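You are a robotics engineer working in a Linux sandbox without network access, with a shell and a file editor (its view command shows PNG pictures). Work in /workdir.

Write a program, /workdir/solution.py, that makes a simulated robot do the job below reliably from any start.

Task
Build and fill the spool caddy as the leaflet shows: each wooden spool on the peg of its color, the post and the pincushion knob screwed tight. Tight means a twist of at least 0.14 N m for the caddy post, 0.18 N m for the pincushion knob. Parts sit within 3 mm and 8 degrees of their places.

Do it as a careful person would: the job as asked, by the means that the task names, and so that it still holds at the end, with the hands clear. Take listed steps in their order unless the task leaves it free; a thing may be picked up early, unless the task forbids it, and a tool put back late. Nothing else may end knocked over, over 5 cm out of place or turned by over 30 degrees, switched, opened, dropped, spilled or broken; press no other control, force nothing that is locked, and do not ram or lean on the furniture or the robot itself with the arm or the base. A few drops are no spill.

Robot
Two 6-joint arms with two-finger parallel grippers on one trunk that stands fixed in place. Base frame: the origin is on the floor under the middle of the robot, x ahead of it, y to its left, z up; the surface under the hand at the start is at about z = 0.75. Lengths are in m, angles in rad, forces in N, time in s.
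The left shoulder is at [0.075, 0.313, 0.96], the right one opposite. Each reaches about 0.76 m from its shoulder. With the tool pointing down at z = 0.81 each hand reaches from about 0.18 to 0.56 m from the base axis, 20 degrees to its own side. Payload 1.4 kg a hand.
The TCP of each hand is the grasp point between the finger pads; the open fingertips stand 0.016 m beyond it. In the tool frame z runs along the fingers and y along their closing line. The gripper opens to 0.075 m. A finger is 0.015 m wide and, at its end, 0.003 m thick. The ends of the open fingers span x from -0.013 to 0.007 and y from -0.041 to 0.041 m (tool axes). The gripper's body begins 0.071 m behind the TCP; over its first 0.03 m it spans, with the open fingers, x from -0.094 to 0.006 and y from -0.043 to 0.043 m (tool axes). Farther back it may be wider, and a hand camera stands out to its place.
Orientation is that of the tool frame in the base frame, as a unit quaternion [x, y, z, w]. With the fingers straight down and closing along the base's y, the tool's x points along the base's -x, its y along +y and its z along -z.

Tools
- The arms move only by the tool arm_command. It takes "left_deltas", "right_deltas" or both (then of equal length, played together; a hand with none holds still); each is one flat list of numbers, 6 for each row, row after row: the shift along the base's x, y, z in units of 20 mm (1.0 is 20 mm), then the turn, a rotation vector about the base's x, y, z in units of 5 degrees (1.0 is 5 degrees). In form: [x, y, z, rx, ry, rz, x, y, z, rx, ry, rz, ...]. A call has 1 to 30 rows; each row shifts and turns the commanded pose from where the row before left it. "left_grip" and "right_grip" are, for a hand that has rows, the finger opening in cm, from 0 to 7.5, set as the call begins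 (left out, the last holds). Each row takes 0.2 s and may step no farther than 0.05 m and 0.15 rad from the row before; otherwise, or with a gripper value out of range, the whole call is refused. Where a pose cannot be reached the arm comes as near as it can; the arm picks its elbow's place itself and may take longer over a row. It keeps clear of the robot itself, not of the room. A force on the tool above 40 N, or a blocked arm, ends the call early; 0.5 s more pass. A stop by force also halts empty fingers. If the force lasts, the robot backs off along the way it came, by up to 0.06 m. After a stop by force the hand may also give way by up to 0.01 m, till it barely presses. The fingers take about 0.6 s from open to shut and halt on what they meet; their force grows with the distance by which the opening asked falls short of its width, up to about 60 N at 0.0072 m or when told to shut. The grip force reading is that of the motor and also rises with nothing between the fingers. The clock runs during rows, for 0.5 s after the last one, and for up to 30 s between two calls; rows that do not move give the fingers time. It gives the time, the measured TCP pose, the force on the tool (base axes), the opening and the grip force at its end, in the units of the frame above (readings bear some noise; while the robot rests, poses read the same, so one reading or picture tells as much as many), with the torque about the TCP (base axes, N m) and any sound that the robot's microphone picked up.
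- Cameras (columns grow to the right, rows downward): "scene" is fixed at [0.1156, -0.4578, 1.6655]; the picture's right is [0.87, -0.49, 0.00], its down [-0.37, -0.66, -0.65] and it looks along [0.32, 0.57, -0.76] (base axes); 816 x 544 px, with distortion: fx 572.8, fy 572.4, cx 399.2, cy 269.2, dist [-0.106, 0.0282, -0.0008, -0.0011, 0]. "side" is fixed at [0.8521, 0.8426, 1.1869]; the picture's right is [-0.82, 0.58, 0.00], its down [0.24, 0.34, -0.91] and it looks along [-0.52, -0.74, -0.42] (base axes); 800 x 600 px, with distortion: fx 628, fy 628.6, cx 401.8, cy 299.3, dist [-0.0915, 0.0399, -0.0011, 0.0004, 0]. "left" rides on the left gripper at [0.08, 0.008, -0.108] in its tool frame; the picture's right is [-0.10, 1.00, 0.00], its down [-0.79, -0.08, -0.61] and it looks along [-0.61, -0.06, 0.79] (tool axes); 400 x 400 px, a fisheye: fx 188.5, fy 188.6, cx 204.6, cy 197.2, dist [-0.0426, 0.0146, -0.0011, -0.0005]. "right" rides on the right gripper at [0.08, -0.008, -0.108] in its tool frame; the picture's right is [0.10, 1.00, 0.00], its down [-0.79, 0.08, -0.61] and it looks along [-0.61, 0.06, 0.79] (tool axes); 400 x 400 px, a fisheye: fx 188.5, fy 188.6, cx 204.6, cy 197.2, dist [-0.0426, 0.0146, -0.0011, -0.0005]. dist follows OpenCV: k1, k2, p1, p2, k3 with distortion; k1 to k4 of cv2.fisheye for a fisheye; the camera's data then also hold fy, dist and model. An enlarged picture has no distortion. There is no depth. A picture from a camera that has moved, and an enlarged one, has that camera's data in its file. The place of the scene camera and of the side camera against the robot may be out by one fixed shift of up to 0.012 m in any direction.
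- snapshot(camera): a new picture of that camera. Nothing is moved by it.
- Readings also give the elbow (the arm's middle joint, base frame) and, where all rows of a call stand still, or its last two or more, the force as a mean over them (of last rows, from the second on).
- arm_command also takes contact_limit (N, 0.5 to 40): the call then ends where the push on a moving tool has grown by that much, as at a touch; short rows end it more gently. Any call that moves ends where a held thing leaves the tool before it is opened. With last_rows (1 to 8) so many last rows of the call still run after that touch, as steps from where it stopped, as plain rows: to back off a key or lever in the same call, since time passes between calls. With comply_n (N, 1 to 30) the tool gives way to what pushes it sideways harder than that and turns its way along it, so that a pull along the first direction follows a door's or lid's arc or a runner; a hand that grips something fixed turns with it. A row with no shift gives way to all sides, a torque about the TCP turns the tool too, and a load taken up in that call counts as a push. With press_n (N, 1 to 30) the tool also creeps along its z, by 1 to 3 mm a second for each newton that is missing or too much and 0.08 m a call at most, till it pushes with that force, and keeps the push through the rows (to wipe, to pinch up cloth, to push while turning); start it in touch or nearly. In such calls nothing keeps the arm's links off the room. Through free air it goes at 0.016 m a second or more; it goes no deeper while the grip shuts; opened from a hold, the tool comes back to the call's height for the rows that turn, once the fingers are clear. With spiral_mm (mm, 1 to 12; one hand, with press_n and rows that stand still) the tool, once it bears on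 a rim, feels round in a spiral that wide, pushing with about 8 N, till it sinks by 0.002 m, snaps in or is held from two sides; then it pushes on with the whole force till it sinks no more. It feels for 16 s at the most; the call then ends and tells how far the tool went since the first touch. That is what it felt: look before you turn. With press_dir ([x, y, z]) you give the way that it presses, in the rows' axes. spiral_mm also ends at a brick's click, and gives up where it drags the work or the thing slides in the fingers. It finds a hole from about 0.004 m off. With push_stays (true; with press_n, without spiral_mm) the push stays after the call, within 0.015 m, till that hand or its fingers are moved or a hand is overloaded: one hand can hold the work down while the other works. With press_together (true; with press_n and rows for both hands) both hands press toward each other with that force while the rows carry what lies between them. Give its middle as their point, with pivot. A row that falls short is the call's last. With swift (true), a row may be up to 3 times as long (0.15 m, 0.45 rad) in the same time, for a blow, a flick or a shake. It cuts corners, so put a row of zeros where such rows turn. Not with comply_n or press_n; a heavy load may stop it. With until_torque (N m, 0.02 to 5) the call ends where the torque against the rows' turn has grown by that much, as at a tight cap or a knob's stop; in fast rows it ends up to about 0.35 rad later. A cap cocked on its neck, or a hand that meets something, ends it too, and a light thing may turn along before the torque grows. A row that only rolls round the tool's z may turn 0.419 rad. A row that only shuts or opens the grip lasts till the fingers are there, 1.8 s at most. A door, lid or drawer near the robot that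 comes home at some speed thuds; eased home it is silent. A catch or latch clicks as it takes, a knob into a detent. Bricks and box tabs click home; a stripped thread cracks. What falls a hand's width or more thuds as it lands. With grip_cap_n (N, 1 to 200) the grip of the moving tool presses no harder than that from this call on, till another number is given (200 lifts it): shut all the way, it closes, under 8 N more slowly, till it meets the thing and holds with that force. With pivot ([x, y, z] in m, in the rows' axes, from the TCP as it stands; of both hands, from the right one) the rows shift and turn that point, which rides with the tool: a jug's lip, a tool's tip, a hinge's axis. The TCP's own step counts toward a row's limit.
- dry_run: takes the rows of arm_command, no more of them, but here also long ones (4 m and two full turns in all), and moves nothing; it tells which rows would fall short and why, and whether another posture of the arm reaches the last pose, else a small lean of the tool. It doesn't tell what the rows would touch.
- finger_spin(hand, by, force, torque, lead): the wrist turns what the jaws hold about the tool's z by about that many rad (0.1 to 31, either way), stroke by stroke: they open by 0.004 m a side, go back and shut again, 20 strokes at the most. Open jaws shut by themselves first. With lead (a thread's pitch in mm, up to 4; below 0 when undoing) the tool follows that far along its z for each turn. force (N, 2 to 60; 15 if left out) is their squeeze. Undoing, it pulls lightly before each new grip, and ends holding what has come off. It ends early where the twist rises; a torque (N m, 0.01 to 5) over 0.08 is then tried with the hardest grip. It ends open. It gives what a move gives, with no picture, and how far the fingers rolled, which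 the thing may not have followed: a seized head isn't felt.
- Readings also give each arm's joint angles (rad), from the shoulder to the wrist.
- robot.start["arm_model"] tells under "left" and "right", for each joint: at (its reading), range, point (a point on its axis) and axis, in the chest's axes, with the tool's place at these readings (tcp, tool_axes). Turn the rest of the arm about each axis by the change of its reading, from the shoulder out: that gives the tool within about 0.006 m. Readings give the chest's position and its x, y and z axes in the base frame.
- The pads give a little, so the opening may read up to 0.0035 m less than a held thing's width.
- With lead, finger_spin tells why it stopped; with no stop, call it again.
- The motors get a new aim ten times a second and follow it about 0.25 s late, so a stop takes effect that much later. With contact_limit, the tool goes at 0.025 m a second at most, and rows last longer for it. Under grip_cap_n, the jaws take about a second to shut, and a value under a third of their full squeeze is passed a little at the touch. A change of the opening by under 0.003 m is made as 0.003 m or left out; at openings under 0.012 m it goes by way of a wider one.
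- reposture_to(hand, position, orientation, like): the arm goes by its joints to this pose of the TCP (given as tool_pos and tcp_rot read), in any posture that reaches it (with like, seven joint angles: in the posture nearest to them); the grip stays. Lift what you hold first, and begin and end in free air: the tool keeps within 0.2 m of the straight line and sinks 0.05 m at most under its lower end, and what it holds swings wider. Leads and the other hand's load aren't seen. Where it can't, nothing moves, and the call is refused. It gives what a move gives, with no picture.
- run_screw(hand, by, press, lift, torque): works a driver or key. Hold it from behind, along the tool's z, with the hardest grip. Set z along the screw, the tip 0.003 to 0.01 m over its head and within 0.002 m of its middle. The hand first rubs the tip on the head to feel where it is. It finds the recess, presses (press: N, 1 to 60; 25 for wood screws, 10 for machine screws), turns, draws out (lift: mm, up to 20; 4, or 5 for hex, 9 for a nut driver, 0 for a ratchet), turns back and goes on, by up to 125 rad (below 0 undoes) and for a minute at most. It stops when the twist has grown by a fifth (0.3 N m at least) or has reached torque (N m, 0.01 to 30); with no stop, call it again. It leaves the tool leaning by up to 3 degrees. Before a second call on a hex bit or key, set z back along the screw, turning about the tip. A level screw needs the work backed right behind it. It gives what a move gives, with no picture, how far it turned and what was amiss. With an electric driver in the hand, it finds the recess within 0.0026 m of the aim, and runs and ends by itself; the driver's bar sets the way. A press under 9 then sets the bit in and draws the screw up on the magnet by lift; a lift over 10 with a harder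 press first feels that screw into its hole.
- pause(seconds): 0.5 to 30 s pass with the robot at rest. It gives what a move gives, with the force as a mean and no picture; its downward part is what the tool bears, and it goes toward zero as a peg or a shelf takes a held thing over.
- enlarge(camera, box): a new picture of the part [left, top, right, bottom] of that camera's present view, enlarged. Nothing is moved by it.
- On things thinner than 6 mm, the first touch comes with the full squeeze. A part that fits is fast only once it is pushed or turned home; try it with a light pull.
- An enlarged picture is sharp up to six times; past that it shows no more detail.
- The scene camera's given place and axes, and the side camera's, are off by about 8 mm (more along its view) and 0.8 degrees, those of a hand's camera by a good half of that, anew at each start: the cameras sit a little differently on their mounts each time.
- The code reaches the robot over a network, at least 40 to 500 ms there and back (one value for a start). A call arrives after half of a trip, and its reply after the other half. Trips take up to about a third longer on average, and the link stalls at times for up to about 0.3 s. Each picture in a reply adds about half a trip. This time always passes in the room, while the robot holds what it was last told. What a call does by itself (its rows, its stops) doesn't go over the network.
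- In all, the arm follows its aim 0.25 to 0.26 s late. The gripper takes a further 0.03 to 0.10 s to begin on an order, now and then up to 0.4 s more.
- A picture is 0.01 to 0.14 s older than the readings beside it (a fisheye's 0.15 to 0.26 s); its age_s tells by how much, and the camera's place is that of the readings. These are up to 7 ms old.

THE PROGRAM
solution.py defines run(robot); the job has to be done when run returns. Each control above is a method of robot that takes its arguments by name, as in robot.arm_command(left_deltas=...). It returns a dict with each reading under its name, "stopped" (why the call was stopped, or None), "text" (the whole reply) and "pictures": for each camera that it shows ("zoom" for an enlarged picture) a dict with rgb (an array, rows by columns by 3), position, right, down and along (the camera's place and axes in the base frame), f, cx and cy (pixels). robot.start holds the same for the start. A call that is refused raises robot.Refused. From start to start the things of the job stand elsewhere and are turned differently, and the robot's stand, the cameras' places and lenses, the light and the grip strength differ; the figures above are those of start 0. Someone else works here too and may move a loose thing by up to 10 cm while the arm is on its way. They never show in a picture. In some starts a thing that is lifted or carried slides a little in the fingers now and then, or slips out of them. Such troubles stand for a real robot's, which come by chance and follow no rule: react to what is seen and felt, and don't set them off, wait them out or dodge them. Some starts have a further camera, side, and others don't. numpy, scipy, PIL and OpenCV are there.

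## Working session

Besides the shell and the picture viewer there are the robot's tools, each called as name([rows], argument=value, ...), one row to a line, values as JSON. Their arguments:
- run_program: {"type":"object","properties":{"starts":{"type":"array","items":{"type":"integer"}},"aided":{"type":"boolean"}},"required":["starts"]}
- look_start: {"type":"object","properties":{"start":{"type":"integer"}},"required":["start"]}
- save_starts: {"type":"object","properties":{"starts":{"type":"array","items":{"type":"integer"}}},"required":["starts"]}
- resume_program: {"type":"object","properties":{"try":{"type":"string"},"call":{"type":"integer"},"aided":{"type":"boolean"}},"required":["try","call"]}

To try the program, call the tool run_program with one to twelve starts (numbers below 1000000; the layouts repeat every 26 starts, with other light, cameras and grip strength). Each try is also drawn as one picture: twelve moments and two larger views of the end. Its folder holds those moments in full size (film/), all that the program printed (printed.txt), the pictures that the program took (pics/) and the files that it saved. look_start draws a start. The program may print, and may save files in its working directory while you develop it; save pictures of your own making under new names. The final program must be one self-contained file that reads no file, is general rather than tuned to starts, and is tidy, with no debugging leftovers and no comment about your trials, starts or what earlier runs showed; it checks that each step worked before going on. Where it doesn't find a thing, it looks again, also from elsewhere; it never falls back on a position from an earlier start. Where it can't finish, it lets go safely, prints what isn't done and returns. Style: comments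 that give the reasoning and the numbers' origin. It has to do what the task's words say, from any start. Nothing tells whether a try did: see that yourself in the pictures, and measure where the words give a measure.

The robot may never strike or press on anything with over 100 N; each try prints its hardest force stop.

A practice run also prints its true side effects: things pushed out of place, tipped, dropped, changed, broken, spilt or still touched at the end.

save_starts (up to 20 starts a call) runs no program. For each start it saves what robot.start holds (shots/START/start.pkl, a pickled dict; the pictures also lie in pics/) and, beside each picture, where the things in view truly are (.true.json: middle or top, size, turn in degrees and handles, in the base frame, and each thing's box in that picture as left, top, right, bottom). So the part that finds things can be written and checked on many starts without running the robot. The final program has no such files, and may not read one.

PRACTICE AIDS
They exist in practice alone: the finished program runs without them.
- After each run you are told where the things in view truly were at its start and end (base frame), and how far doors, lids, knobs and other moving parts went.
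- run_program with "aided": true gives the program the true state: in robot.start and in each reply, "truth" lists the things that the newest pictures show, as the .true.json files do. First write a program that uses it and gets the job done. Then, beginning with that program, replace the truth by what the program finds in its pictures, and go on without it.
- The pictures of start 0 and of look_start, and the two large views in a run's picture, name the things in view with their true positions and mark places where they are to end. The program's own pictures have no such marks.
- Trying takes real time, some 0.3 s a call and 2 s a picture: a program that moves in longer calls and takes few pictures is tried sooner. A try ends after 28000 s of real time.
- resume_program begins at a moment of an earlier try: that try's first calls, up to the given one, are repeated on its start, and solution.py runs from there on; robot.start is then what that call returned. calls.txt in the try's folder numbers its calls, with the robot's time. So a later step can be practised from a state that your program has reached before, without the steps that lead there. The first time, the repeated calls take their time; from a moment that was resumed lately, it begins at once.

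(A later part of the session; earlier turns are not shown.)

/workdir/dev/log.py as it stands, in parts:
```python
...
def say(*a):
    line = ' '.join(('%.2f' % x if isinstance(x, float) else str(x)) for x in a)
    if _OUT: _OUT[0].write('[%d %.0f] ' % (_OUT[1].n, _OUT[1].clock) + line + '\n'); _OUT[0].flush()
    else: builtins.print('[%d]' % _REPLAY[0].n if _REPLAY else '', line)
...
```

run_program(starts=[0,1,2,3,4,5,7,8,11,12,13,15], aided=true)

```text
start 0: the program ran to its end; ended at 989 s after 810 calls; force stops 0; side effects: none; picture: runs/024_start0/film.png
truly, at the start (base frame, m): caddy base middle [0.523, 0.092, 0.775], turned -101.0 degrees; green wooden spool middle [0.516, 0.353, 0.779], turned -168.0 degrees; white wooden spool middle [0.47, 0.315, 0.779], turned 180.0 degrees; red wooden spool middle [0.697, 0.357, 0.77], turned 95.0 degrees; purple wooden spool middle [0.486, 0.437, 0.764], turned 4.0 degrees; yellow wooden spool middle [0.525, 0.298, 0.779], turned -5.0 degrees; blue wooden spool middle [0.638, 0.457, 0.77], turned -156.0 degrees; orange wooden spool middle [0.379, 0.264, 0.77], turned -92.0 degrees; upper caddy tier middle [0.498, -0.105, 0.769], turned -90.0 degrees; pink-wound steel bobbin middle [0.454, -0.234, 0.765], turned -163.0 degrees; pink-wound steel bobbin middle [0.506, -0.221, 0.765], turned -90.0 degrees; pink-wound steel bobbin middle [0.433, -0.338, 0.756], turned 144.0 degrees; brass thimble middle [0.548, -0.241, 0.77], turned 180.0 degrees; caddy post middle [0.612, 0.27, 0.772], turned -32.0 degrees; pincushion knob middle [0.601, -0.133, 0.781], turned 55.0 degrees; spool board middle [0.53, 0.315, 0.754], turned -90.0 degrees
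truly, at the end (base frame, m): caddy base middle [0.51, 0.097, 0.775], turned 159.0 degrees; green wooden spool middle [0.516, 0.353, 0.779], turned -168.0 degrees; white wooden spool middle [0.407, 0.001, 0.77], turned 151.0 degrees; red wooden spool middle [0.533, 0.159, 0.79], turned 98.0 degrees; purple wooden spool middle [0.486, 0.437, 0.764], turned 4.0 degrees; yellow wooden spool middle [0.525, 0.298, 0.779], turned -5.0 degrees; blue wooden spool middle [0.638, 0.457, 0.77], turned -156.0 degrees; orange wooden spool middle [0.379, 0.264, 0.77], turned -92.0 degrees; upper caddy tier middle [0.511, 0.097, 0.861], turned -111.0 degrees; pink-wound steel bobbin middle [0.454, -0.234, 0.765], turned -163.0 degrees; pink-wound steel bobbin middle [0.506, -0.221, 0.765], turned -90.0 degrees; pink-wound steel bobbin middle [0.433, -0.338, 0.756], turned 144.0 degrees; brass thimble middle [0.548, -0.241, 0.77], turned 180.0 degrees; caddy post middle [0.51, 0.097, 0.825], turned 46.0 degrees; pincushion knob middle [0.51, 0.097, 0.896], turned 74.0 degrees; spool caddy leaflet middle [0.763, 0.075, 0.883], turned -89.0 degrees
Setback: the white spool cannot be lined up with its peg.
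Setback: the white spool cannot be lined up with its peg.
Setback: the white spool cannot be lined up with its peg.
Setback: the white spool cannot be lined up with its peg.
Setback: the white spool cannot be lined up with its peg.
Setback: the pincushion knob does not sit right.
Setback: the pincushion knob does not sit right.

start 1: the program ran to its end; ended at 396 s after 365 calls; force stops 0; side effects: sc white is still touched; picture: runs/024_start1/film.png
truly, at the start (base frame, m): caddy base middle [0.533, 0.143, 0.775], turned -94.0 degrees; green wooden spool middle [0.457, 0.459, 0.779], turned 105.0 degrees; white wooden spool middle [0.47, 0.365, 0.779], turned 180.0 degrees; red wooden spool middle [0.648, 0.33, 0.773], turned 113.0 degrees; purple wooden spool middle [0.54, 0.451, 0.779], turned 20.0 degrees; yellow wooden spool middle [0.519, 0.375, 0.779], turned -1.0 degrees; blue wooden spool middle [0.382, 0.226, 0.77], turned 91.0 degrees; orange wooden spool middle [0.531, 0.288, 0.779], turned -90.0 degrees; upper caddy tier middle [0.498, -0.055, 0.769], turned -90.0 degrees; pink-wound steel bobbin middle [0.459, -0.169, 0.765], turned 145.0 degrees; pink-wound steel bobbin middle [0.515, -0.155, 0.765], turned 180.0 degrees; pink-wound steel bobbin middle [0.461, -0.27, 0.756], turned 41.0 degrees; brass thimble middle [0.718, -0.128, 0.761], turned -116.0 degrees; caddy post middle [0.373, 0.307, 0.764], turned -76.0 degrees; pincushion knob middle [0.399, -0.203, 0.772], turned -70.0 degrees; spool board middle [0.53, 0.365, 0.754], turned -90.0 degrees
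truly, at the end (base frame, m): caddy base middle [0.533, 0.143, 0.775], turned -94.0 degrees; green wooden spool middle [0.591, 0.11, 0.79], turned 61.0 degrees; white wooden spool middle [0.471, 0.365, 0.779], turned 180.0 degrees; red wooden spool middle [0.648, 0.33, 0.773], turned 113.0 degrees; purple wooden spool middle [0.54, 0.451, 0.779], turned 20.0 degrees; yellow wooden spool middle [0.543, 0.077, 0.79], turned -35.0 degrees; blue wooden spool middle [0.382, 0.226, 0.77], turned 91.0 degrees; orange wooden spool middle [0.531, 0.288, 0.779], turned -90.0 degrees; upper caddy tier middle [0.498, -0.055, 0.769], turned -90.0 degrees; pink-wound steel bobbin middle [0.459, -0.169, 0.765], turned 145.0 degrees; pink-wound steel bobbin middle [0.515, -0.155, 0.765], turned 180.0 degrees; pink-wound steel bobbin middle [0.461, -0.27, 0.756], turned 41.0 degrees; brass thimble middle [0.718, -0.128, 0.761], turned -116.0 degrees; caddy post middle [0.373, 0.307, 0.764], turned -76.0 degrees; pincushion knob middle [0.399, -0.203, 0.772], turned -70.0 degrees; spool board middle [0.53, 0.365, 0.754], turned -90.0 degrees
Setback: the hand does not get down to the caddy post.
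Setback: the hand does not get down to the caddy post.
Setback: the hand does not get down to the caddy post.
Setback: the hand does not get down to the caddy post.
Setback: the hand does not get down to the caddy post.
Setback: the hand does not get down to the caddy post.
Setback: the hand does not get down to the caddy post.

start 2: the program ran to its end; ended at 834 s after 591 calls; force stops 1, the hardest at 40 N; side effects: sc tier is still touched; picture: runs/024_start2/film.png
truly, at the start (base frame, m): caddy base middle [0.548, 0.098, 0.775], turned -86.0 degrees; green wooden spool middle [0.453, 0.385, 0.779], turned 154.0 degrees; white wooden spool middle [0.441, 0.324, 0.779], turned 154.0 degrees; red wooden spool middle [0.332, 0.242, 0.77], turned -31.0 degrees; purple wooden spool middle [0.532, 0.348, 0.779], turned -164.0 degrees; yellow wooden spool middle [0.531, 0.295, 0.779], turned 15.0 degrees; blue wooden spool middle [0.646, 0.254, 0.772], turned 73.0 degrees; orange wooden spool middle [0.654, 0.392, 0.77], turned 94.0 degrees; upper caddy tier middle [0.498, -0.105, 0.769], turned -90.0 degrees; pink-wound steel bobbin middle [0.456, -0.195, 0.765], turned 88.0 degrees; pink-wound steel bobbin middle [0.515, -0.205, 0.765], turned -180.0 degrees; pink-wound steel bobbin middle [0.514, -0.327, 0.756], turned 112.0 degrees; brass thimble middle [0.719, -0.254, 0.761], turned 137.0 degrees; caddy post middle [0.608, 0.442, 0.764], turned 106.0 degrees; pincushion knob middle [0.611, -0.062, 0.781], turned -54.0 degrees; spool board middle [0.53, 0.315, 0.754], turned -90.0 degrees
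truly, at the end (base frame, m): caddy base middle [0.442, -0.026, 0.781], turned 109.0 degrees; green wooden spool middle [0.376, -0.019, 0.793], turned 71.0 degrees; white wooden spool middle [0.441, 0.324, 0.779], turned 154.0 degrees; red wooden spool middle [0.332, 0.242, 0.77], turned -31.0 degrees; purple wooden spool middle [0.532, 0.348, 0.779], turned -164.0 degrees; yellow wooden spool middle [0.531, 0.295, 0.779], turned 15.0 degrees; blue wooden spool middle [0.394, -0.072, 0.797], turned -7.0 degrees; orange wooden spool middle [0.654, 0.392, 0.77], turned 94.0 degrees; upper caddy tier middle [0.439, -0.021, 0.866], turned -74.0 degrees; pink-wound steel bobbin middle [0.478, -0.22, 0.765], turned 87.0 degrees; pink-wound steel bobbin middle [0.537, -0.23, 0.765], turned 179.0 degrees; pink-wound steel bobbin middle [0.514, -0.327, 0.756], turned 112.0 degrees; brass thimble middle [0.719, -0.254, 0.761], turned 137.0 degrees; caddy post middle [0.44, -0.023, 0.831], turned -72.0 degrees; pincushion knob middle [0.437, -0.018, 0.902], turned -73.0 degrees; bobbin board middle [0.563, -0.171, 0.758], turned -91.0 degrees
Setback: the left arm was stopped: it cannot go on that way.
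Setback: the pincushion knob does not go onto its peg.
Setback: the pincushion knob does not sit right.
Setback: the upper tier is not where it was.
Setback: the pincushion knob does not sit right.
Setback: the upper tier is not where it was.
Setback: the left arm was stopped: stopped in row 2 (left hand): the force on the tool passed its limit at 40 N (the readings are from after the stop); the commanded pose is now the measured one.

start 3: the program ran to its end; ended at 921 s after 652 calls; force stops 1, the hardest at 46 N; side effects: none; picture: runs/024_start3/film.png
truly, at the start (base frame, m): caddy base middle [0.549, 0.089, 0.775], turned -83.0 degrees; green wooden spool middle [0.45, 0.449, 0.764], turned 0.0 degrees; white wooden spool middle [0.47, 0.315, 0.779], turned 180.0 degrees; red wooden spool middle [0.311, 0.132, 0.77], turned 20.0 degrees; purple wooden spool middle [0.53, 0.375, 0.779], turned 180.0 degrees; yellow wooden spool middle [0.535, 0.33, 0.779], turned -88.0 degrees; blue wooden spool middle [0.32, 0.229, 0.77], turned -173.0 degrees; orange wooden spool middle [0.768, 0.338, 0.77], turned 170.0 degrees; upper caddy tier middle [0.498, -0.105, 0.769], turned -90.0 degrees; pink-wound steel bobbin middle [0.506, -0.24, 0.765], turned 119.0 degrees; pink-wound steel bobbin middle [0.525, -0.189, 0.765], turned -132.0 degrees; pink-wound steel bobbin middle [0.31, -0.027, 0.756], turned -35.0 degrees; brass thimble middle [0.637, -0.237, 0.77], turned -13.0 degrees; caddy post middle [0.57, 0.507, 0.764], turned 87.0 degrees; pincushion knob middle [0.377, -0.268, 0.772], turned 75.0 degrees; bobbin board middle [0.54, -0.145, 0.758], turned -90.0 degrees
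truly, at the end (base frame, m): caddy base middle [0.402, -0.024, 0.775], turned -148.0 degrees; green wooden spool middle [0.45, 0.449, 0.764], turned 0.0 degrees; white wooden spool middle [0.438, 0.006, 0.79], turned 141.0 degrees; red wooden spool middle [0.368, 0.032, 0.79], turned 97.0 degrees; purple wooden spool middle [0.53, 0.375, 0.779], turned 180.0 degrees; yellow wooden spool middle [0.535, 0.33, 0.779], turned -88.0 degrees; blue wooden spool middle [0.32, 0.229, 0.77], turned -173.0 degrees; orange wooden spool middle [0.768, 0.338, 0.77], turned 170.0 degrees; upper caddy tier middle [0.402, -0.024, 0.861], turned -56.0 degrees; pink-wound steel bobbin middle [0.543, -0.289, 0.765], turned 130.0 degrees; pink-wound steel bobbin middle [0.548, -0.234, 0.765], turned -119.0 degrees; pink-wound steel bobbin middle [0.304, -0.024, 0.756], turned -17.0 degrees; brass thimble middle [0.669, -0.255, 0.77], turned 1.0 degrees; caddy post middle [0.402, -0.024, 0.825], turned 97.0 degrees; pincushion knob middle [0.402, -0.024, 0.896], turned 108.0 degrees; bobbin board middle [0.557, -0.191, 0.758], turned -76.0 degrees
Setback: the white spool does not go onto its peg.
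Setback: the white spool sticks on its peg.
Setback: the left arm was stopped: stopped in row 4 (left hand): the force on the tool passed its limit at 46 N (the readings are from after the stop); the commanded pose is now the measured one.
Setback: the hand does not get down to the white spool.
Setback: the hand does not get down to the white spool.
Setback: the pincushion knob does not sit right.
Setback: the pincushion knob does not sit right.

start 4: the program ran to its end; ended at 1052 s after 820 calls; force stops 0; side effects: none; picture: runs/024_start4/film.png
truly, at the start (base frame, m): caddy base middle [0.521, 0.018, 0.775], turned -92.0 degrees; green wooden spool middle [0.46, 0.307, 0.779], turned -169.0 degrees; white wooden spool middle [0.472, 0.248, 0.779], turned -169.0 degrees; red wooden spool middle [0.609, 0.278, 0.779], turned 176.0 degrees; purple wooden spool middle [0.519, 0.318, 0.779], turned -169.0 degrees; yellow wooden spool middle [0.531, 0.26, 0.779], turned -169.0 degrees; blue wooden spool middle [0.681, 0.319, 0.77], turned 92.0 degrees; orange wooden spool middle [0.525, 0.471, 0.77], turned 166.0 degrees; upper caddy tier middle [0.498, -0.155, 0.769], turned -90.0 degrees; pink-wound steel bobbin middle [0.442, -0.285, 0.765], turned -82.0 degrees; pink-wound steel bobbin middle [0.51, -0.297, 0.765], turned 20.0 degrees; pink-wound steel bobbin middle [0.3, -0.035, 0.756], turned -26.0 degrees; brass thimble middle [0.588, -0.299, 0.77], turned 146.0 degrees; caddy post middle [0.331, 0.377, 0.764], turned 156.0 degrees; pincushion knob middle [0.768, -0.232, 0.772], turned 23.0 degrees; spool board middle [0.531, 0.26, 0.754], turned -79.0 degrees
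truly, at the end (base frame, m): caddy base middle [0.504, 0.012, 0.775], turned 145.0 degrees; green wooden spool middle [0.446, -0.02, 0.79], turned 164.0 degrees; white wooden spool middle [0.472, 0.248, 0.779], turned -169.0 degrees; red wooden spool middle [0.609, 0.278, 0.779], turned 176.0 degrees; purple wooden spool middle [0.519, 0.318, 0.779], turned -169.0 degrees; yellow wooden spool middle [0.531, 0.26, 0.779], turned -169.0 degrees; blue wooden spool middle [0.494, -0.053, 0.79], turned 37.0 degrees; orange wooden spool middle [0.525, 0.471, 0.77], turned 166.0 degrees; upper caddy tier middle [0.504, 0.012, 0.861], turned -30.0 degrees; pink-wound steel bobbin middle [0.467, 0.002, 0.863], turned -61.0 degrees; pink-wound steel bobbin middle [0.51, -0.297, 0.765], turned 20.0 degrees; pink-wound steel bobbin middle [0.514, -0.026, 0.863], turned 13.0 degrees; brass thimble middle [0.588, -0.299, 0.77], turned 146.0 degrees; caddy post middle [0.504, 0.012, 0.825], turned 40.0 degrees; pincushion knob middle [0.504, 0.012, 0.896], turned 111.0 degrees; bobbin board middle [0.54, -0.195, 0.758], turned -90.0 degrees
Setback: the blue spool does not go onto its peg.
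Setback: the pincushion knob does not sit right.
Setback: the pincushion knob does not go onto its peg.
Setback: the pincushion knob does not sit right.
Setback: the upper tier is not where it was.
Setback: the pincushion knob does not sit right.
Setback: no hand can turn the caddy post.

start 5: the program ran to its end; ended at 1251 s after 815 calls; force stops 0; side effects: sc bobbin0 is still touched; picture: runs/024_start5/film.png
truly, at the start (base frame, m): caddy base middle [0.55, 0.078, 0.775], turned -88.0 degrees; green wooden spool middle [0.463, 0.401, 0.779], turned -176.0 degrees; white wooden spool middle [0.47, 0.315, 0.779], turned -180.0 degrees; red wooden spool middle [0.411, 0.248, 0.764], turned -91.0 degrees; purple wooden spool middle [0.532, 0.395, 0.779], turned 12.0 degrees; yellow wooden spool middle [0.521, 0.328, 0.779], turned -142.0 degrees; blue wooden spool middle [0.376, 0.15, 0.77], turned -135.0 degrees; orange wooden spool middle [0.483, 0.482, 0.77], turned -178.0 degrees; upper caddy tier middle [0.498, -0.105, 0.769], turned -90.0 degrees; pink-wound steel bobbin middle [0.479, -0.249, 0.765], turned -79.0 degrees; pink-wound steel bobbin middle [0.515, -0.205, 0.765], turned 180.0 degrees; pink-wound steel bobbin middle [0.624, -0.05, 0.765], turned -145.0 degrees; brass thimble middle [0.697, -0.17, 0.761], turned 1.0 degrees; caddy post middle [0.69, 0.374, 0.764], turned 125.0 degrees; pincushion knob middle [0.564, -0.302, 0.772], turned 157.0 degrees; spool board middle [0.53, 0.315, 0.754], turned -90.0 degrees
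truly, at the end (base frame, m): caddy base middle [0.518, 0.094, 0.775], turned 165.0 degrees; green wooden spool middle [0.463, 0.401, 0.779], turned -176.0 degrees; white wooden spool middle [0.47, 0.315, 0.779], turned 180.0 degrees; red wooden spool middle [0.411, 0.248, 0.764], turned -91.0 degrees; purple wooden spool middle [0.576, 0.063, 0.79], turned -39.0 degrees; yellow wooden spool middle [0.521, 0.328, 0.779], turned -142.0 degrees; blue wooden spool middle [0.53, 0.029, 0.79], turned -148.0 degrees; orange wooden spool middle [0.483, 0.482, 0.77], turned -178.0 degrees; upper caddy tier middle [0.518, 0.095, 0.861], turned -101.0 degrees; pink-wound steel bobbin middle [0.54, 0.063, 0.874], turned -2.0 degrees; pink-wound steel bobbin middle [0.515, -0.205, 0.765], turned -180.0 degrees; pink-wound steel bobbin middle [0.485, 0.073, 0.863], turned -131.0 degrees; brass thimble middle [0.697, -0.17, 0.761], turned 1.0 degrees; caddy post middle [0.518, 0.094, 0.825], turned -1.0 degrees; pincushion knob middle [0.518, 0.094, 0.896], turned -172.0 degrees; spool caddy leaflet middle [0.76, 0.09, 0.883], turned -90.0 degrees
Setback: the pincushion knob does not sit right.
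Setback: the pincushion knob does not sit right.
Setback: the upper tier is not where it was.
Setback: the pincushion knob does not sit right.
Setback: the pincushion knob does not sit right.
Setback: the bobbin cannot be lined up with its peg.

start 7: the program ran to its end; ended at 1225 s after 815 calls; force stops 0; side effects: none; picture: runs/024_start7/film.png
truly, at the start (base frame, m): caddy base middle [0.522, 0.18, 0.775], turned -8.0 degrees; green wooden spool middle [0.47, 0.475, 0.779], turned 180.0 degrees; white wooden spool middle [0.456, 0.422, 0.779], turned 65.0 degrees; red wooden spool middle [0.441, 0.339, 0.779], turned 49.0 degrees; purple wooden spool middle [0.53, 0.475, 0.779], turned 180.0 degrees; yellow wooden spool middle [0.519, 0.394, 0.779], turned -140.0 degrees; blue wooden spool middle [0.506, 0.338, 0.779], turned -73.0 degrees; orange wooden spool middle [0.284, 0.422, 0.77], turned 84.0 degrees; upper caddy tier middle [0.498, -0.005, 0.769], turned -90.0 degrees; pink-wound steel bobbin middle [0.458, -0.13, 0.765], turned -22.0 degrees; pink-wound steel bobbin middle [0.515, -0.105, 0.765], turned -180.0 degrees; pink-wound steel bobbin middle [0.55, -0.163, 0.76], turned 177.0 degrees; brass thimble middle [0.306, 0.21, 0.761], turned -53.0 degrees; caddy post middle [0.594, 0.449, 0.773], turned -105.0 degrees; pincushion knob middle [0.694, -0.149, 0.772], turned -153.0 degrees; spool board middle [0.53, 0.415, 0.754], turned -90.0 degrees
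truly, at the end (base frame, m): caddy base middle [0.481, 0.171, 0.775], turned -135.0 degrees; green wooden spool middle [0.47, 0.475, 0.779], turned 180.0 degrees; white wooden spool middle [0.489, 0.237, 0.79], turned 52.0 degrees; red wooden spool middle [0.441, 0.339, 0.779], turned 49.0 degrees; purple wooden spool middle [0.537, 0.207, 0.79], turned 114.0 degrees; yellow wooden spool middle [0.519, 0.394, 0.779], turned -140.0 degrees; blue wooden spool middle [0.506, 0.338, 0.779], turned -73.0 degrees; orange wooden spool middle [0.284, 0.422, 0.77], turned 84.0 degrees; upper caddy tier middle [0.481, 0.171, 0.861], turned -134.0 degrees; pink-wound steel bobbin middle [0.458, -0.13, 0.765], turned -22.0 degrees; pink-wound steel bobbin middle [0.515, -0.105, 0.765], turned 180.0 degrees; pink-wound steel bobbin middle [0.55, -0.163, 0.76], turned 177.0 degrees; brass thimble middle [0.306, 0.21, 0.761], turned -53.0 degrees; caddy post middle [0.481, 0.171, 0.825], turned 115.0 degrees; pincushion knob middle [0.481, 0.171, 0.896], turned -21.0 degrees; bobbin board middle [0.54, -0.045, 0.758], turned -90.0 degrees
Setback: the fingers missed the white spool.
Setback: the purple spool cannot be lined up with its peg.
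Setback: the upper tier cannot be lined up with its peg.
Setback: the pincushion knob cannot be lined up with its peg.
Setback: the pincushion knob does not sit right.
Setback: the pincushion knob cannot be lined up with its peg.
Setback: the pincushion knob does not sit right.

start 8: the program ran to its end; ended at 1253 s after 784 calls; force stops 0; side effects: none; picture: runs/024_start8/film.png
truly, at the start (base frame, m): caddy base middle [0.552, 0.139, 0.775], turned -90.0 degrees; green wooden spool middle [0.45, 0.426, 0.779], turned 28.0 degrees; white wooden spool middle [0.47, 0.365, 0.779], turned 180.0 degrees; red wooden spool middle [0.358, 0.498, 0.77], turned -51.0 degrees; purple wooden spool middle [0.536, 0.443, 0.779], turned 14.0 degrees; yellow wooden spool middle [0.53, 0.365, 0.779], turned 180.0 degrees; blue wooden spool middle [0.708, 0.378, 0.77], turned -35.0 degrees; orange wooden spool middle [0.613, 0.333, 0.779], turned -136.0 degrees; upper caddy tier middle [0.498, -0.055, 0.769], turned -90.0 degrees; pink-wound steel bobbin middle [0.498, -0.215, 0.76], turned 7.0 degrees; pink-wound steel bobbin middle [0.446, -0.168, 0.765], turned 159.0 degrees; pink-wound steel bobbin middle [0.632, -0.041, 0.765], turned -173.0 degrees; brass thimble middle [0.579, 0.009, 0.77], turned 42.0 degrees; caddy post middle [0.397, 0.282, 0.764], turned 102.0 degrees; pincushion knob middle [0.352, -0.241, 0.772], turned -168.0 degrees; spool board middle [0.53, 0.365, 0.754], turned -90.0 degrees
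truly, at the end (base frame, m): caddy base middle [0.543, 0.126, 0.775], turned -179.0 degrees; green wooden spool middle [0.516, 0.067, 0.79], turned -28.0 degrees; white wooden spool middle [0.47, 0.365, 0.779], turned 180.0 degrees; red wooden spool middle [0.358, 0.498, 0.77], turned -51.0 degrees; purple wooden spool middle [0.535, 0.444, 0.779], turned 17.0 degrees; yellow wooden spool middle [0.53, 0.365, 0.779], turned 180.0 degrees; blue wooden spool middle [0.572, 0.068, 0.79], turned -89.0 degrees; orange wooden spool middle [0.613, 0.333, 0.779], turned -136.0 degrees; upper caddy tier middle [0.542, 0.127, 0.861], turned -88.0 degrees; pink-wound steel bobbin middle [0.498, -0.215, 0.76], turned 7.0 degrees; pink-wound steel bobbin middle [0.446, -0.168, 0.765], turned 159.0 degrees; pink-wound steel bobbin middle [0.632, -0.041, 0.765], turned -173.0 degrees; brass thimble middle [0.579, 0.009, 0.77], turned 42.0 degrees; caddy post middle [0.543, 0.126, 0.825], turned 25.0 degrees; pincushion knob middle [0.543, 0.126, 0.896], turned 172.0 degrees; spool caddy leaflet middle [0.767, 0.123, 0.883], turned -87.0 degrees
Setback: the hand does not get down to the blue spool.
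Setback: the blue spool cannot be lined up with its peg.
Setback: the pincushion knob cannot be lined up with its peg.
Setback: the pincushion knob cannot be lined up with its peg.
Setback: the pincushion knob cannot be lined up with its peg.
Setback: the pincushion knob cannot be lined up with its peg.

start 11: the program ran to its end; ended at 941 s after 928 calls; force stops 0; side effects: sc bobbin2 is still touched; sc knob is still touched; picture: runs/024_start11/film.png
truly, at the start (base frame, m): caddy base middle [0.527, 0.042, 0.775], turned -84.0 degrees; green wooden spool middle [0.458, 0.332, 0.779], turned -179.0 degrees; white wooden spool middle [0.459, 0.272, 0.779], turned -179.0 degrees; red wooden spool middle [0.593, 0.202, 0.779], turned 133.0 degrees; purple wooden spool middle [0.518, 0.333, 0.779], turned -179.0 degrees; yellow wooden spool middle [0.519, 0.273, 0.779], turned -179.0 degrees; blue wooden spool middle [0.338, 0.216, 0.77], turned -57.0 degrees; orange wooden spool middle [0.463, 0.18, 0.779], turned 31.0 degrees; upper caddy tier middle [0.498, -0.155, 0.769], turned -90.0 degrees; pink-wound steel bobbin middle [0.441, -0.233, 0.765], turned -8.0 degrees; pink-wound steel bobbin middle [0.522, -0.241, 0.765], turned -162.0 degrees; pink-wound steel bobbin middle [0.433, -0.362, 0.756], turned 152.0 degrees; brass thimble middle [0.522, -0.33, 0.761], turned -81.0 degrees; caddy post middle [0.379, 0.098, 0.764], turned -115.0 degrees; pincushion knob middle [0.591, -0.359, 0.772], turned -172.0 degrees; spool board middle [0.519, 0.273, 0.754], turned -89.0 degrees
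truly, at the end (base frame, m): caddy base middle [0.425, 0.031, 0.775], turned -172.0 degrees; green wooden spool middle [0.458, 0.332, 0.779], turned -179.0 degrees; white wooden spool middle [0.459, 0.272, 0.779], turned -179.0 degrees; red wooden spool middle [0.593, 0.202, 0.779], turned 133.0 degrees; purple wooden spool middle [0.518, 0.333, 0.779], turned -179.0 degrees; yellow wooden spool middle [0.363, 0.008, 0.79], turned 140.0 degrees; blue wooden spool middle [0.338, 0.216, 0.77], turned -57.0 degrees; orange wooden spool middle [0.368, 0.064, 0.79], turned 1.0 degrees; upper caddy tier middle [0.426, 0.031, 0.861], turned -82.0 degrees; pink-wound steel bobbin middle [0.441, -0.233, 0.765], turned -8.0 degrees; pink-wound steel bobbin middle [0.522, -0.241, 0.765], turned -162.0 degrees; pink-wound steel bobbin middle [0.398, -0.002, 0.887], turned -159.0 degrees; brass thimble middle [0.522, -0.33, 0.761], turned -81.0 degrees; caddy post middle [0.425, 0.031, 0.825], turned 113.0 degrees; pincushion knob middle [0.425, 0.031, 0.896], turned -159.0 degrees; bobbin board middle [0.54, -0.195, 0.758], turned -90.0 degrees
Setback: the caddy post sits badly in the hand.
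Setback: the pincushion knob does not sit right.
Setback: the pincushion knob does not sit right.
Setback: the upper tier is not where it was.
Setback: the right arm was stopped: stopped in row 3 (right hand): the arm was blocked (hand on something outside); the commanded pose is now the measured one.
Setback: the fingers missed the pincushion knob.
Setback: the bobbin cannot be lined up with its peg.

start 12: the program ran to its end; ended at 1100 s after 772 calls; force stops 0; side effects: none; picture: runs/024_start12/film.png
truly, at the start (base frame, m): caddy base middle [0.52, 0.293, 0.775], turned -45.0 degrees; green wooden spool middle [0.23, 0.478, 0.77], turned 175.0 degrees; white wooden spool middle [0.322, 0.414, 0.779], turned -135.0 degrees; red wooden spool middle [0.428, 0.571, 0.77], turned -132.0 degrees; purple wooden spool middle [0.299, 0.494, 0.779], turned 43.0 degrees; yellow wooden spool middle [0.364, 0.456, 0.779], turned -135.0 degrees; blue wooden spool middle [0.437, 0.406, 0.779], turned 122.0 degrees; orange wooden spool middle [0.354, 0.299, 0.77], turned 138.0 degrees; upper caddy tier middle [0.639, 0.136, 0.769], turned -45.0 degrees; pink-wound steel bobbin middle [0.709, -0.019, 0.76], turned -144.0 degrees; pink-wound steel bobbin middle [0.695, 0.083, 0.765], turned -124.0 degrees; pink-wound steel bobbin middle [0.696, 0.242, 0.765], turned -122.0 degrees; brass thimble middle [0.534, 0.116, 0.761], turned -63.0 degrees; caddy post middle [0.493, 0.482, 0.764], turned 35.0 degrees; pincushion knob middle [0.444, 0.113, 0.772], turned -111.0 degrees; spool board middle [0.364, 0.456, 0.754], turned -45.0 degrees
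truly, at the end (base frame, m): caddy base middle [0.453, 0.26, 0.775], turned 70.0 degrees; green wooden spool middle [0.408, 0.307, 0.79], turned -57.0 degrees; white wooden spool middle [0.322, 0.414, 0.779], turned -135.0 degrees; red wooden spool middle [0.428, 0.571, 0.77], turned -132.0 degrees; purple wooden spool middle [0.299, 0.494, 0.779], turned 43.0 degrees; yellow wooden spool middle [0.462, 0.325, 0.79], turned 64.0 degrees; blue wooden spool middle [0.437, 0.406, 0.779], turned 122.0 degrees; orange wooden spool middle [0.354, 0.299, 0.77], turned 138.0 degrees; upper caddy tier middle [0.453, 0.261, 0.861], turned -110.0 degrees; pink-wound steel bobbin middle [0.709, -0.019, 0.76], turned -144.0 degrees; pink-wound steel bobbin middle [0.708, 0.08, 0.765], turned -134.0 degrees; pink-wound steel bobbin middle [0.737, 0.242, 0.765], turned -89.0 degrees; brass thimble middle [0.534, 0.116, 0.761], turned -63.0 degrees; caddy post middle [0.453, 0.26, 0.825], turned -4.0 degrees; pincushion knob middle [0.453, 0.26, 0.89], turned 140.0 degrees; spool board middle [0.364, 0.456, 0.754], turned -45.0 degrees
Setback: the fingers missed the bobbin.
Setback: the fingers missed the bobbin.
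Setback: the fingers missed the bobbin.
Setback: the fingers missed the bobbin.
Setback: the fingers missed the bobbin.
Setback: the fingers missed the bobbin.
Setback: the bobbin is not to be found.

start 13: the program ran to its end; ended at 953 s after 687 calls; force stops 0; side effects: sc tier is still touched; picture: runs/024_start13/film.png
truly, at the start (base frame, m): caddy base middle [0.541, 0.189, 0.775], turned -90.0 degrees; green wooden spool middle [0.472, 0.538, 0.764], turned 0.0 degrees; white wooden spool middle [0.469, 0.428, 0.779], turned -28.0 degrees; red wooden spool middle [0.39, 0.297, 0.77], turned -17.0 degrees; purple wooden spool middle [0.532, 0.477, 0.779], turned -178.0 degrees; yellow wooden spool middle [0.533, 0.417, 0.779], turned -178.0 degrees; blue wooden spool middle [0.406, 0.116, 0.77], turned -110.0 degrees; orange wooden spool middle [0.725, 0.485, 0.77], turned -21.0 degrees; upper caddy tier middle [0.562, -0.005, 0.769], turned 118.0 degrees; pink-wound steel bobbin middle [0.511, -0.135, 0.765], turned 70.0 degrees; pink-wound steel bobbin middle [0.463, -0.149, 0.765], turned -77.0 degrees; pink-wound steel bobbin middle [0.37, 0.066, 0.756], turned -76.0 degrees; brass thimble middle [0.514, -0.203, 0.761], turned -179.0 degrees; caddy post middle [0.576, 0.324, 0.771], turned -161.0 degrees; pincushion knob middle [0.752, -0.11, 0.772], turned -59.0 degrees; spool board middle [0.533, 0.417, 0.754], turned -88.0 degrees
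truly, at the end (base frame, m): caddy base middle [0.531, 0.219, 0.775], turned 131.0 degrees; green wooden spool middle [0.467, 0.2, 0.79], turned -68.0 degrees; white wooden spool middle [0.47, 0.425, 0.779], turned -27.0 degrees; red wooden spool middle [0.39, 0.297, 0.77], turned -17.0 degrees; purple wooden spool middle [0.532, 0.475, 0.779], turned -178.0 degrees; yellow wooden spool middle [0.548, 0.361, 0.779], turned -169.0 degrees; blue wooden spool middle [0.505, 0.158, 0.79], turned 155.0 degrees; orange wooden spool middle [0.725, 0.485, 0.77], turned -21.0 degrees; upper caddy tier middle [0.394, 0.19, 0.76], turned 144.0 degrees; pink-wound steel bobbin middle [0.511, -0.135, 0.765], turned 70.0 degrees; pink-wound steel bobbin middle [0.463, -0.149, 0.765], turned -77.0 degrees; pink-wound steel bobbin middle [0.37, 0.066, 0.756], turned -76.0 degrees; brass thimble middle [0.514, -0.203, 0.761], turned -179.0 degrees; caddy post middle [0.531, 0.219, 0.825], turned -70.0 degrees; pincushion knob middle [0.752, -0.11, 0.772], turned -59.0 degrees; spool board middle [0.534, 0.415, 0.754], turned -88.0 degrees
Setback: the hand does not get down to the blue spool.
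Setback: the blue spool cannot be lined up with its peg.
Setback: the blue spool cannot be lined up with its peg.
Setback: the blue spool cannot be lined up with its peg.
Setback: the upper tier sticks on its peg.
Setback: the hand does not get down to the upper tier.
Setback: the hand does not get down to the upper tier.

start 15: the program ran to its end; ended at 678 s after 397 calls; force stops 1, the hardest at 45 N; side effects: sc knob is still touched; picture: runs/024_start15/film.png
truly, at the start (base frame, m): caddy base middle [0.517, 0.115, 0.775], turned -89.0 degrees; green wooden spool middle [0.518, 0.453, 0.779], turned -14.0 degrees; white wooden spool middle [0.47, 0.356, 0.779], turned -39.0 degrees; red wooden spool middle [0.59, 0.409, 0.779], turned 97.0 degrees; purple wooden spool middle [0.458, 0.447, 0.779], turned -92.0 degrees; yellow wooden spool middle [0.53, 0.365, 0.779], turned -180.0 degrees; blue wooden spool middle [0.478, 0.287, 0.779], turned 74.0 degrees; orange wooden spool middle [0.656, 0.348, 0.764], turned -88.0 degrees; upper caddy tier middle [0.507, -0.065, 0.769], turned 96.0 degrees; pink-wound steel bobbin middle [0.465, -0.155, 0.765], turned -180.0 degrees; pink-wound steel bobbin middle [0.525, -0.166, 0.765], turned 43.0 degrees; pink-wound steel bobbin middle [0.611, -0.118, 0.765], turned -127.0 degrees; brass thimble middle [0.359, -0.227, 0.761], turned 111.0 degrees; caddy post middle [0.602, 0.473, 0.771], turned 55.0 degrees; pincushion knob middle [0.706, -0.18, 0.772], turned -123.0 degrees; spool board middle [0.53, 0.365, 0.754], turned -90.0 degrees
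truly, at the end (base frame, m): caddy base middle [0.283, 0.266, 0.775], turned 137.0 degrees; green wooden spool middle [0.221, 0.243, 0.79], turned -69.0 degrees; white wooden spool middle [0.47, 0.356, 0.779], turned -39.0 degrees; red wooden spool middle [0.59, 0.409, 0.779], turned 97.0 degrees; purple wooden spool middle [0.458, 0.447, 0.779], turned -92.0 degrees; yellow wooden spool middle [0.225, 0.3, 0.79], turned 147.0 degrees; blue wooden spool middle [0.478, 0.287, 0.779], turned 74.0 degrees; orange wooden spool middle [0.656, 0.348, 0.764], turned -88.0 degrees; upper caddy tier middle [0.283, 0.266, 0.861], turned 137.0 degrees; pink-wound steel bobbin middle [0.465, -0.155, 0.765], turned -180.0 degrees; pink-wound steel bobbin middle [0.525, -0.166, 0.765], turned 43.0 degrees; pink-wound steel bobbin middle [0.611, -0.118, 0.765], turned -127.0 degrees; brass thimble middle [0.359, -0.227, 0.761], turned 111.0 degrees; caddy post middle [0.283, 0.266, 0.825], turned 96.0 degrees; pincushion knob middle [0.282, 0.267, 0.891], turned -70.0 degrees; spool board middle [0.53, 0.365, 0.754], turned -90.0 degrees
Setback: the pincushion knob does not sit right.
Setback: the upper tier is not where it was.
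Setback: the left arm was stopped: stopped in row 9 (left hand): the arm was blocked; the commanded pose is now the measured one.
Setback: the left hand has no clear way.
Setback: reposture_to was refused: it found no way there; nothing moved.
Setback: reposture_to was refused: it found no way there; nothing moved.
Setback: reposture_to was refused: it found no way there; nothing moved.
```

```bash
cd /workdir && cat > sy <<'EOF'
#!/bin/bash
# sy run start from to : compact log between two call numbers
grep -v "overview\|calib\|STATE" runs/$1_start$2/say.txt | sed 's/  */ /g; s/\[ /[/g; s/ \]/]/g; s/ cpu [0-9.]*//; s/ dheld.*//' | awk -v a=$3 -v b=$4 '{n=substr($1,2)+0; if(n>=a&&n<=b)print}' | cut -c1-${5:-130}
EOF
chmod +x sy; grep -h "enter" runs/024_start*/say.txt | sed 's/  */ /g' | awk '{print $4, NF-4}' | sort | uniq -c | awk '{printf "%s %s:%s  ", $2,$3,$1}'; echo; grep -h "enter BLOCKED" runs/024_start*/say.txt | sed 's/  */ /g' | cut -c1-190 | head -12; ./sy 024 0 270 420
```

```text
BLOCKED 10:5  BLOCKED 12:3  BLOCKED 13:1  BLOCKED 14:2  BLOCKED 15:1  BLOCKED 16:11  BLOCKED 2:2  BLOCKED 4:1  BLOCKED 5:10  BLOCKED 6:7  BLOCKED 7:9  BLOCKED 8:9  BLOCKED 9:6  OK 1:7  OK 10:2  OK 11:2  OK 13:2  OK 15:3  OK 2:10  OK 3:5  OK 4:13  OK 5:9  OK 6:3  OK 7:11  OK 9:1  
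[318 422] enter BLOCKED 6:1.2@10 5:1.4@11 5:1.1@11 5:0.6@12 6:0.4@12 2:1.6@0 2:1.8@0
[335 441] enter BLOCKED 36:2.5@6 56:0.6@7 6:0.9@7 36:4.4@14 36:2.5@12 3:1.1@9 6:0.1@9 2:0.8@0 2:1.0@0
[356 461] enter BLOCKED 236:2.7@3 35:3.2@9 36:0.1@6 2:1.1@-0 2:1.7@-0
[423 538] enter BLOCKED 36:2.8@14 35:0.7@13 6:0.8@13 6:0.6@13 6:0.4@13 2:1.0@1 2:1.3@1
[434 552] enter BLOCKED 5:2.1@6 5:1.6@6 6:0.8@7 36:3.5@13 3:2.1@10 36:0.3@9 2:0.7@0 2:0.9@0
[497 631] enter BLOCKED 56:2.4@9 5:2.1@9 5:0.5@10 6:0.5@10 6:0.7@12 6:0.3@12 2:1.0@0 2:2.7@0
[503 638] enter BLOCKED 2:1.7@-1 2:2.8@-1
[575 722] enter BLOCKED 6:3.0@10 5:1.7@10 6:0.9@10 36:2.2@15 3:2.2@14 36:1.0@13 36:2.1@9 3:2.4@15 36:1.5@14 3:0.5@11 2:0.5@-0 2:0.5@-0
[587 738] enter BLOCKED 6:3.0@7 5:1.5@8 5:1.0@8 6:0.5@8 6:0.7@8 6:0.5@8 6:0.4@8 2:1.0@0 2:1.2@0
[647 814] enter BLOCKED 36:4.4@9 35:1.8@10 36:0.7@7 2:1.1@-0 2:1.7@0
[667 837] enter BLOCKED 6:3.1@8 35:6.3@20 36:1.9@14 3:1.2@12 6:1.7@14 36:1.1@14 3:2.3@8 3:6.4@21 36:0.8@14 6:0.1@14 2:1.7@0 2:3.0@-0
[372 535] enter BLOCKED 36:2.2@11 36:1.9@12 3:0.9@14 3:1.3@19 3:1.0@16 36:1.1@15 36:0.9@16 3:1.9@21 36:0.4@18 3:1.1@16 6:1.0@16 3:3.0@25 36:0.1@19 2:0.3@-1 2:0.9@-1
[272 368] gauge [-5.84 2.76 39.85] lean [-0.32 0.52 0.] ++++ sup 0.89
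[277 371] gauge [-2.05 1.46 32.3] lean [0.16 0.75 0.] ++++ sup 0.92
[282 374] gauge [0.5 -0.47 34.78] lean [0.15 -0.03 0.] ++++ sup 0.91
[286 382] enter OK 4:0.8@9 46:1.2@8 6:0.3@8 2:2.8@-4
[293 387] inspect [-0.56 -0. -0.3] lean [-0.04 -0.02 0.] ++++ sup
[293 387] plan white [460 316 779] t0 left cost 0.35 seat pitch 40 open 44 q [0.05 0.35 0.8 -0.36 -0.06 0.08]
[300 394] hover [0.66 1.87 0.] [460 318 779] t0 ok
[301 399] down err [0.25 0.63 -0.44] F [-0.8 2. 4.5]
[304 402] held [-0.48 -0.1 0.66] swing 0.3 open 27.7/20.2 sup 0.72
[306 408] held [-0.03 -0.03 0.05] swing 0.1 open 27.7/20.2 sup 0.74
[308 408] gauge [-0.05 1.21 46.66] lean [0.1 -0.71 0.] ++ sup 0.86
[311 410] gauge [2.2 2.21 38.91] lean [1. -0.13 0.] ++ sup 0.77
[318 422] enter BLOCKED 6:1.2@10 5:1.4@11 5:1.1@11 5:0.6@12 6:0.4@12 2:1.6@0 2:1.8@0
[322 424] gauge [-0.59 -0.47 34.73] lean [-0.93 0.37 0.] +++ sup 0.77
[326 427] gauge [3.3 2.48 37.68] lean [-0.03 -0.17 0.] +++ sup 0.81
[335 441] enter BLOCKED 36:2.5@6 56:0.6@7 6:0.9@7 36:4.4@14 36:2.5@12 3:1.1@9 6:0.1@9 2:0.8@0 2:1.0@0
[339 443] gauge [0.81 -0.75 34.78] lean [-2.1 0.22 0.] +++ sup 0.77
[343 446] gauge [1.17 0.34 31.87] lean [-0.49 0.28 0.] +++ sup 0.75
[347 450] gauge [0.94 1.08 32.25] lean [-0.17 0.15 0.] +++ sup 0.79
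[351 452] gauge [0.43 2.83 33.65] lean [-0.05 0.23 0.] +++ sup 0.77
[356 461] enter BLOCKED 236:2.7@3 35:3.2@9 36:0.1@6 2:1.1@-0 2:1.7@-0
[360 463] gauge [3.06 1.23 36.9] lean [-1.97 -0.02 0.] +++ sup 0.82
[364 466] gauge [-1.17 0.59 29.41] lean [-1.36 0.74 0.] +++ sup 0.77
[368 469] gauge [-0.38 -0.32 29.1] lean [-0.5 0.98 0.] +++ sup 0.74
[372 472] gauge [1.55 0.74 32.08] lean [-0.21 0.3 0.] +++ sup 0.77
[376 475] gauge [-0.38 0.37 29.42] lean [-0.54 0.53 0.] +++ sup 0.76
[377 478] PRINT Setback: the white spool cannot be lined up with its peg.
[381 481] held [-0.39 -0.07 0.14] swing 2.1 open 27.7/20.2 sup 0.58
[383 490] down err [0.67 0.06 1.44] F [0.1 2. 4.3]
[400 498] plan white [400 200 770] t0 left cost 0.51 seat pitch 35 open 44 q [-0.28 0.27 0.91 -0.3 -0.07 0.1]
[405 510] hover [0.99 0.5 0.] [401 200 770] t0 ok
[406 515] down err [-0.47 -0.17 0.1] F [0.7 1.5 3.6]
[409 518] held [0.45 0.02 -0.35] swing 0.2 open 27.9/20.2 sup 0.77
[411 523] held [-0.41 -0.01 0.3] swing 1.9 open 27.9/20.2 sup 0.50
[413 523] gauge [1.8 -0.94 48.96] lean [0.54 -0.45 0.] ++ sup 0.72
[416 526] gauge [1.2 0.08 38.96] lean [-1.46 -0.51 0.] ++ sup 0.64
```

```bash
cd /workdir && for s in 0 1 2 3 4 5 7 8 11 12 13 15; do echo -n "$s: "; grep "plan\|enter\|Setback" runs/024_start$s/say.txt | awk '/plan/{if($0~/seat/)printf " %s(%s)",$4,($0~/right/?"R":"L")} /enter OK/{printf "+"} /BLOCKED/{printf "x"} /Setback/{printf "!"}'; echo; done; ./sy 024 0 740 810;  ./sy 024 15 290 400
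```

```text
0:  post(L)+ red(L) red(L) red(L)+ white(L)xxx! white(L)xx! white(L)xx! white(L)xx! white(L)xx! tier(R)+ knob(R)+! knob(L)+!
1:  post(L)! post(L)! post(L)! post(L)! post(L)! green(L)+ yellow(L)+ post(L)! post(L)!
2:  post(L)xx+! green(L)+ blue(L)+ tier(L)+ knob(R)xxxx! knob(L)+! knob(L)! knob(R)+! knob(L)!!
3:  post(L)+ red(L)+ white(L)xxxx! white(L)xx+!! white(L)! white(L)! tier(L)+ knob(L)x+! knob(L)xx+!
4:  post(L)x+ green(L)x+ blue(L)xxxx! blue(R)+ tier(R)x+ knob(R)x+! knob(L)xxxx! knob(R)x+! knob(R)! knob(L)x+! bobbin(R)+ bobbin(R)x+!
5:  post(L)+ purple(L) purple(L)+ blue(R)+ tier(R)xxx+ knob(R)x+! knob(L)+! knob(L)! knob(L)+! knob(L)x+! bobbin(R)! bobbin(R)xx+ bobbin(R)
7:  post(L)+ white(L) white(L)! white(L)+ purple(L)x! purple(L)xx+ tier(L)x! tier(L)+ knob(R)xx! knob(L)+! knob(L)! knob(L)+!
8:  post(L)x+ green(L)+ blue(L)! blue(L)x! blue(R)+ tier(R)+ knob(L)! knob(L)! knob(L) knob(L) knob(L) knob(L) knob(L)x! knob(L)! knob(L)+
11:  post(L)! post(L)+ yellow(L)+ orange(L)+ tier(R)x+ knob(R)xx+! knob(L)+! knob(R)!! knob(R) knob(R) knob(R) knob(R)! bobbin(R)!
12:  post(L)+ green(L)+ yellow(L)+ tier(L)+ knob(L)+ bobbin(L)! bobbin(L)! bobbin(L)! bobbin(L)! bobbin(L)! bobbin(L)!!
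13:  post(L)+ green(L)x+ blue(L)! blue(L)xxx! blue(L)xx! blue(L)x! blue(R)+ tier(L)+! tier(L)! tier(L)!
15:  post(L)+ green(L)+ yellow(L)+ tier(L)+ knob(R)+! knob(L)!!!!!!
[743 914] inspect [0.09 -0.05 0.5] lean [0.06 -0.02 -0.3] ++++ sup
[743 914] plan knob [597 -129 781] t0 right cost 0.11 seat pitch 40 open 60 q [0.29 0.88 -0.12 0.12 0.02 0.07]
[748 920] hover [0.5 0.22 0.] [598 -129 781] t0 ok
[749 923] down err [-0.55 -0.23 -1.9] F [1.1 0.9 2.8]
[752 927] held [1.33 -0.02 -3.33] swing 0.2 open 44.1/36.9 sup 0.75
[754 932] held [0.14 -0. -0.14] swing 0.3 open 44.1/36.9 sup 0.71
[756 932] gauge [-0.45 0.42 24.38] lean [0.36 -0.15 0.] ++ sup 0.79
[759 934] gauge [0.68 -0.44 19.84] lean [0.24 0.09 0.] ++ sup 0.82
[764 942] enter OK 6:1.3@8 3:1.2@9 3:0.3@12 3:0.2@12 2:0.1@-5
[771 948] inspect [-0.09 0.16 6.34] lean [-0.06 -0.16 0.] +++ sup
[771 948] PRINT Setback: the pincushion knob does not sit right.
[785 956] plan knob [516 93 896] t0 left cost 0.26 seat pitch 40 open 60 q [-0.45 0.42 0.14 0.23 0.03 -0.04]
[788 966] hover [0.76 1.23 -0.07] [517 94 896] t0 ok
[789 969] down err [1.28 -0.23 2.5] F [0.9 1.6 4.1]
[792 972] held [-0.45 -0.24 -0.2] swing 0.6 open 44.3/36.9 sup 0.73
[794 975] held [-0.07 0. 0.16] swing 0.1 open 44.3/36.9 sup 0.67
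[796 975] gauge [10.12 -1.65 26.69] lean [0.63 -0.88 0.] +- sup 0.78
[799 978] gauge [4.27 0.14 17.49] lean [0. 0.59 0.] ++ sup 0.65
[802 980] gauge [0.85 -0.04 18.93] lean [-0.02 0.18 0.] ++ sup 0.71
[803 982] enter OK 2:2.7@-6
[293 513] gauge [-2.21 0.32 34.89] lean [0.28 0.2 0.13] ++++ sup 0.84
[306 536] enter OK 36:2.8@5 36:2.8@5 36:2.7@5 3:1.5@7 3:1.4@7 3:1.4@7 3:0.8@9 3:2.3@5 36:2.3@5 3:2.0@6 36:1.0@8 3:0.2@9 2:0.9@-7
[313 542] inspect [-0.47 0.27 0.42] lean [0.15 0.06 -1.63] ++++ sup
[313 542] plan knob [710 -181 772] t0 right cost 0.12 seat pitch 45 open 60 q [0.19 1.15 -0.58 0.15 -0.01 0.03]
[318 555] hover [-0.09 0.08 0.] [710 -181 772] t0 ok
[319 560] down err [-0.75 0.88 -1.25] F [-3.1 0.8 2.8]
[322 563] held [-0.06 -0.11 0.82] swing 0.5 open 44.5/36.9 sup 0.62
[324 570] held [-0.02 0.01 0.15] swing 0.1 open 44.5/36.9 sup 0.68
[326 570] gauge [-0.88 -2.02 24.25] lean [-0.2 0.82 0.] ++ sup 0.76
[329 573] gauge [0.85 1.26 19.79] lean [-0.36 0.28 0.] ++ sup 0.75
[340 592] enter OK 6:1.6@8 36:0.9@9 6:0.7@8 6:1.3@8 36:1.4@7 3:1.4@8 3:1.5@8 36:1.3@8 36:0.8@9 3:0.5@10 2:1.3@-5
[348 598] inspect [0.43 -0.16 6.29] lean [0.28 -0.07 0.] ++++ sup
[348 598] PRINT Setback: the pincushion knob does not sit right.
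[360 607] plan knob [525 121 896] t0 left cost 0.27 seat pitch 40 open 60 q [-0.37 0.5 0.03 0.44 0.09 -0.14]
[363 620] hover [-0.13 -0.57 0.27] [525 120 896] t0 ok
[364 624] down err [-2.91 1.4 -3.19] F [0.9 0.5 4.3]
[367 628] held [-1.31 -0.19 1.02] swing 0.2 open 44.1/36.9 sup 0.69
[369 632] held [0.01 0.29 -0.02] swing 0.5 open 44.1/36.9 sup 0.62
[370 632] PRINT Setback: the upper tier is not where it was.
[374 636] held [0.02 0.02 -0.09] swing 0.1 open 44.1/36.9 sup 0.65
[377 647] PRINT Setback: the left arm was stopped: stopped in row 9 (left hand): the arm was blocked; the commanded pose is now th
[385 650] held [6.4 1.32 -11.73] swing 28.8 open 44.5/36.9 sup 0.53
[385 650] PRINT Setback: the left hand has no clear way.
[392 662] held [0.05 0.02 -0.08] swing 0.2 open 44.5/36.9 sup 0.55
[393 676] PRINT Setback: reposture_to was refused: it found no way there; nothing moved.
[394 677] PRINT Setback: reposture_to was refused: it found no way there; nothing moved.
[395 678] PRINT Setback: reposture_to was refused: it found no way there; nothing moved.
[395 678] ENOUGH
[395 678] real time 1476.37
```

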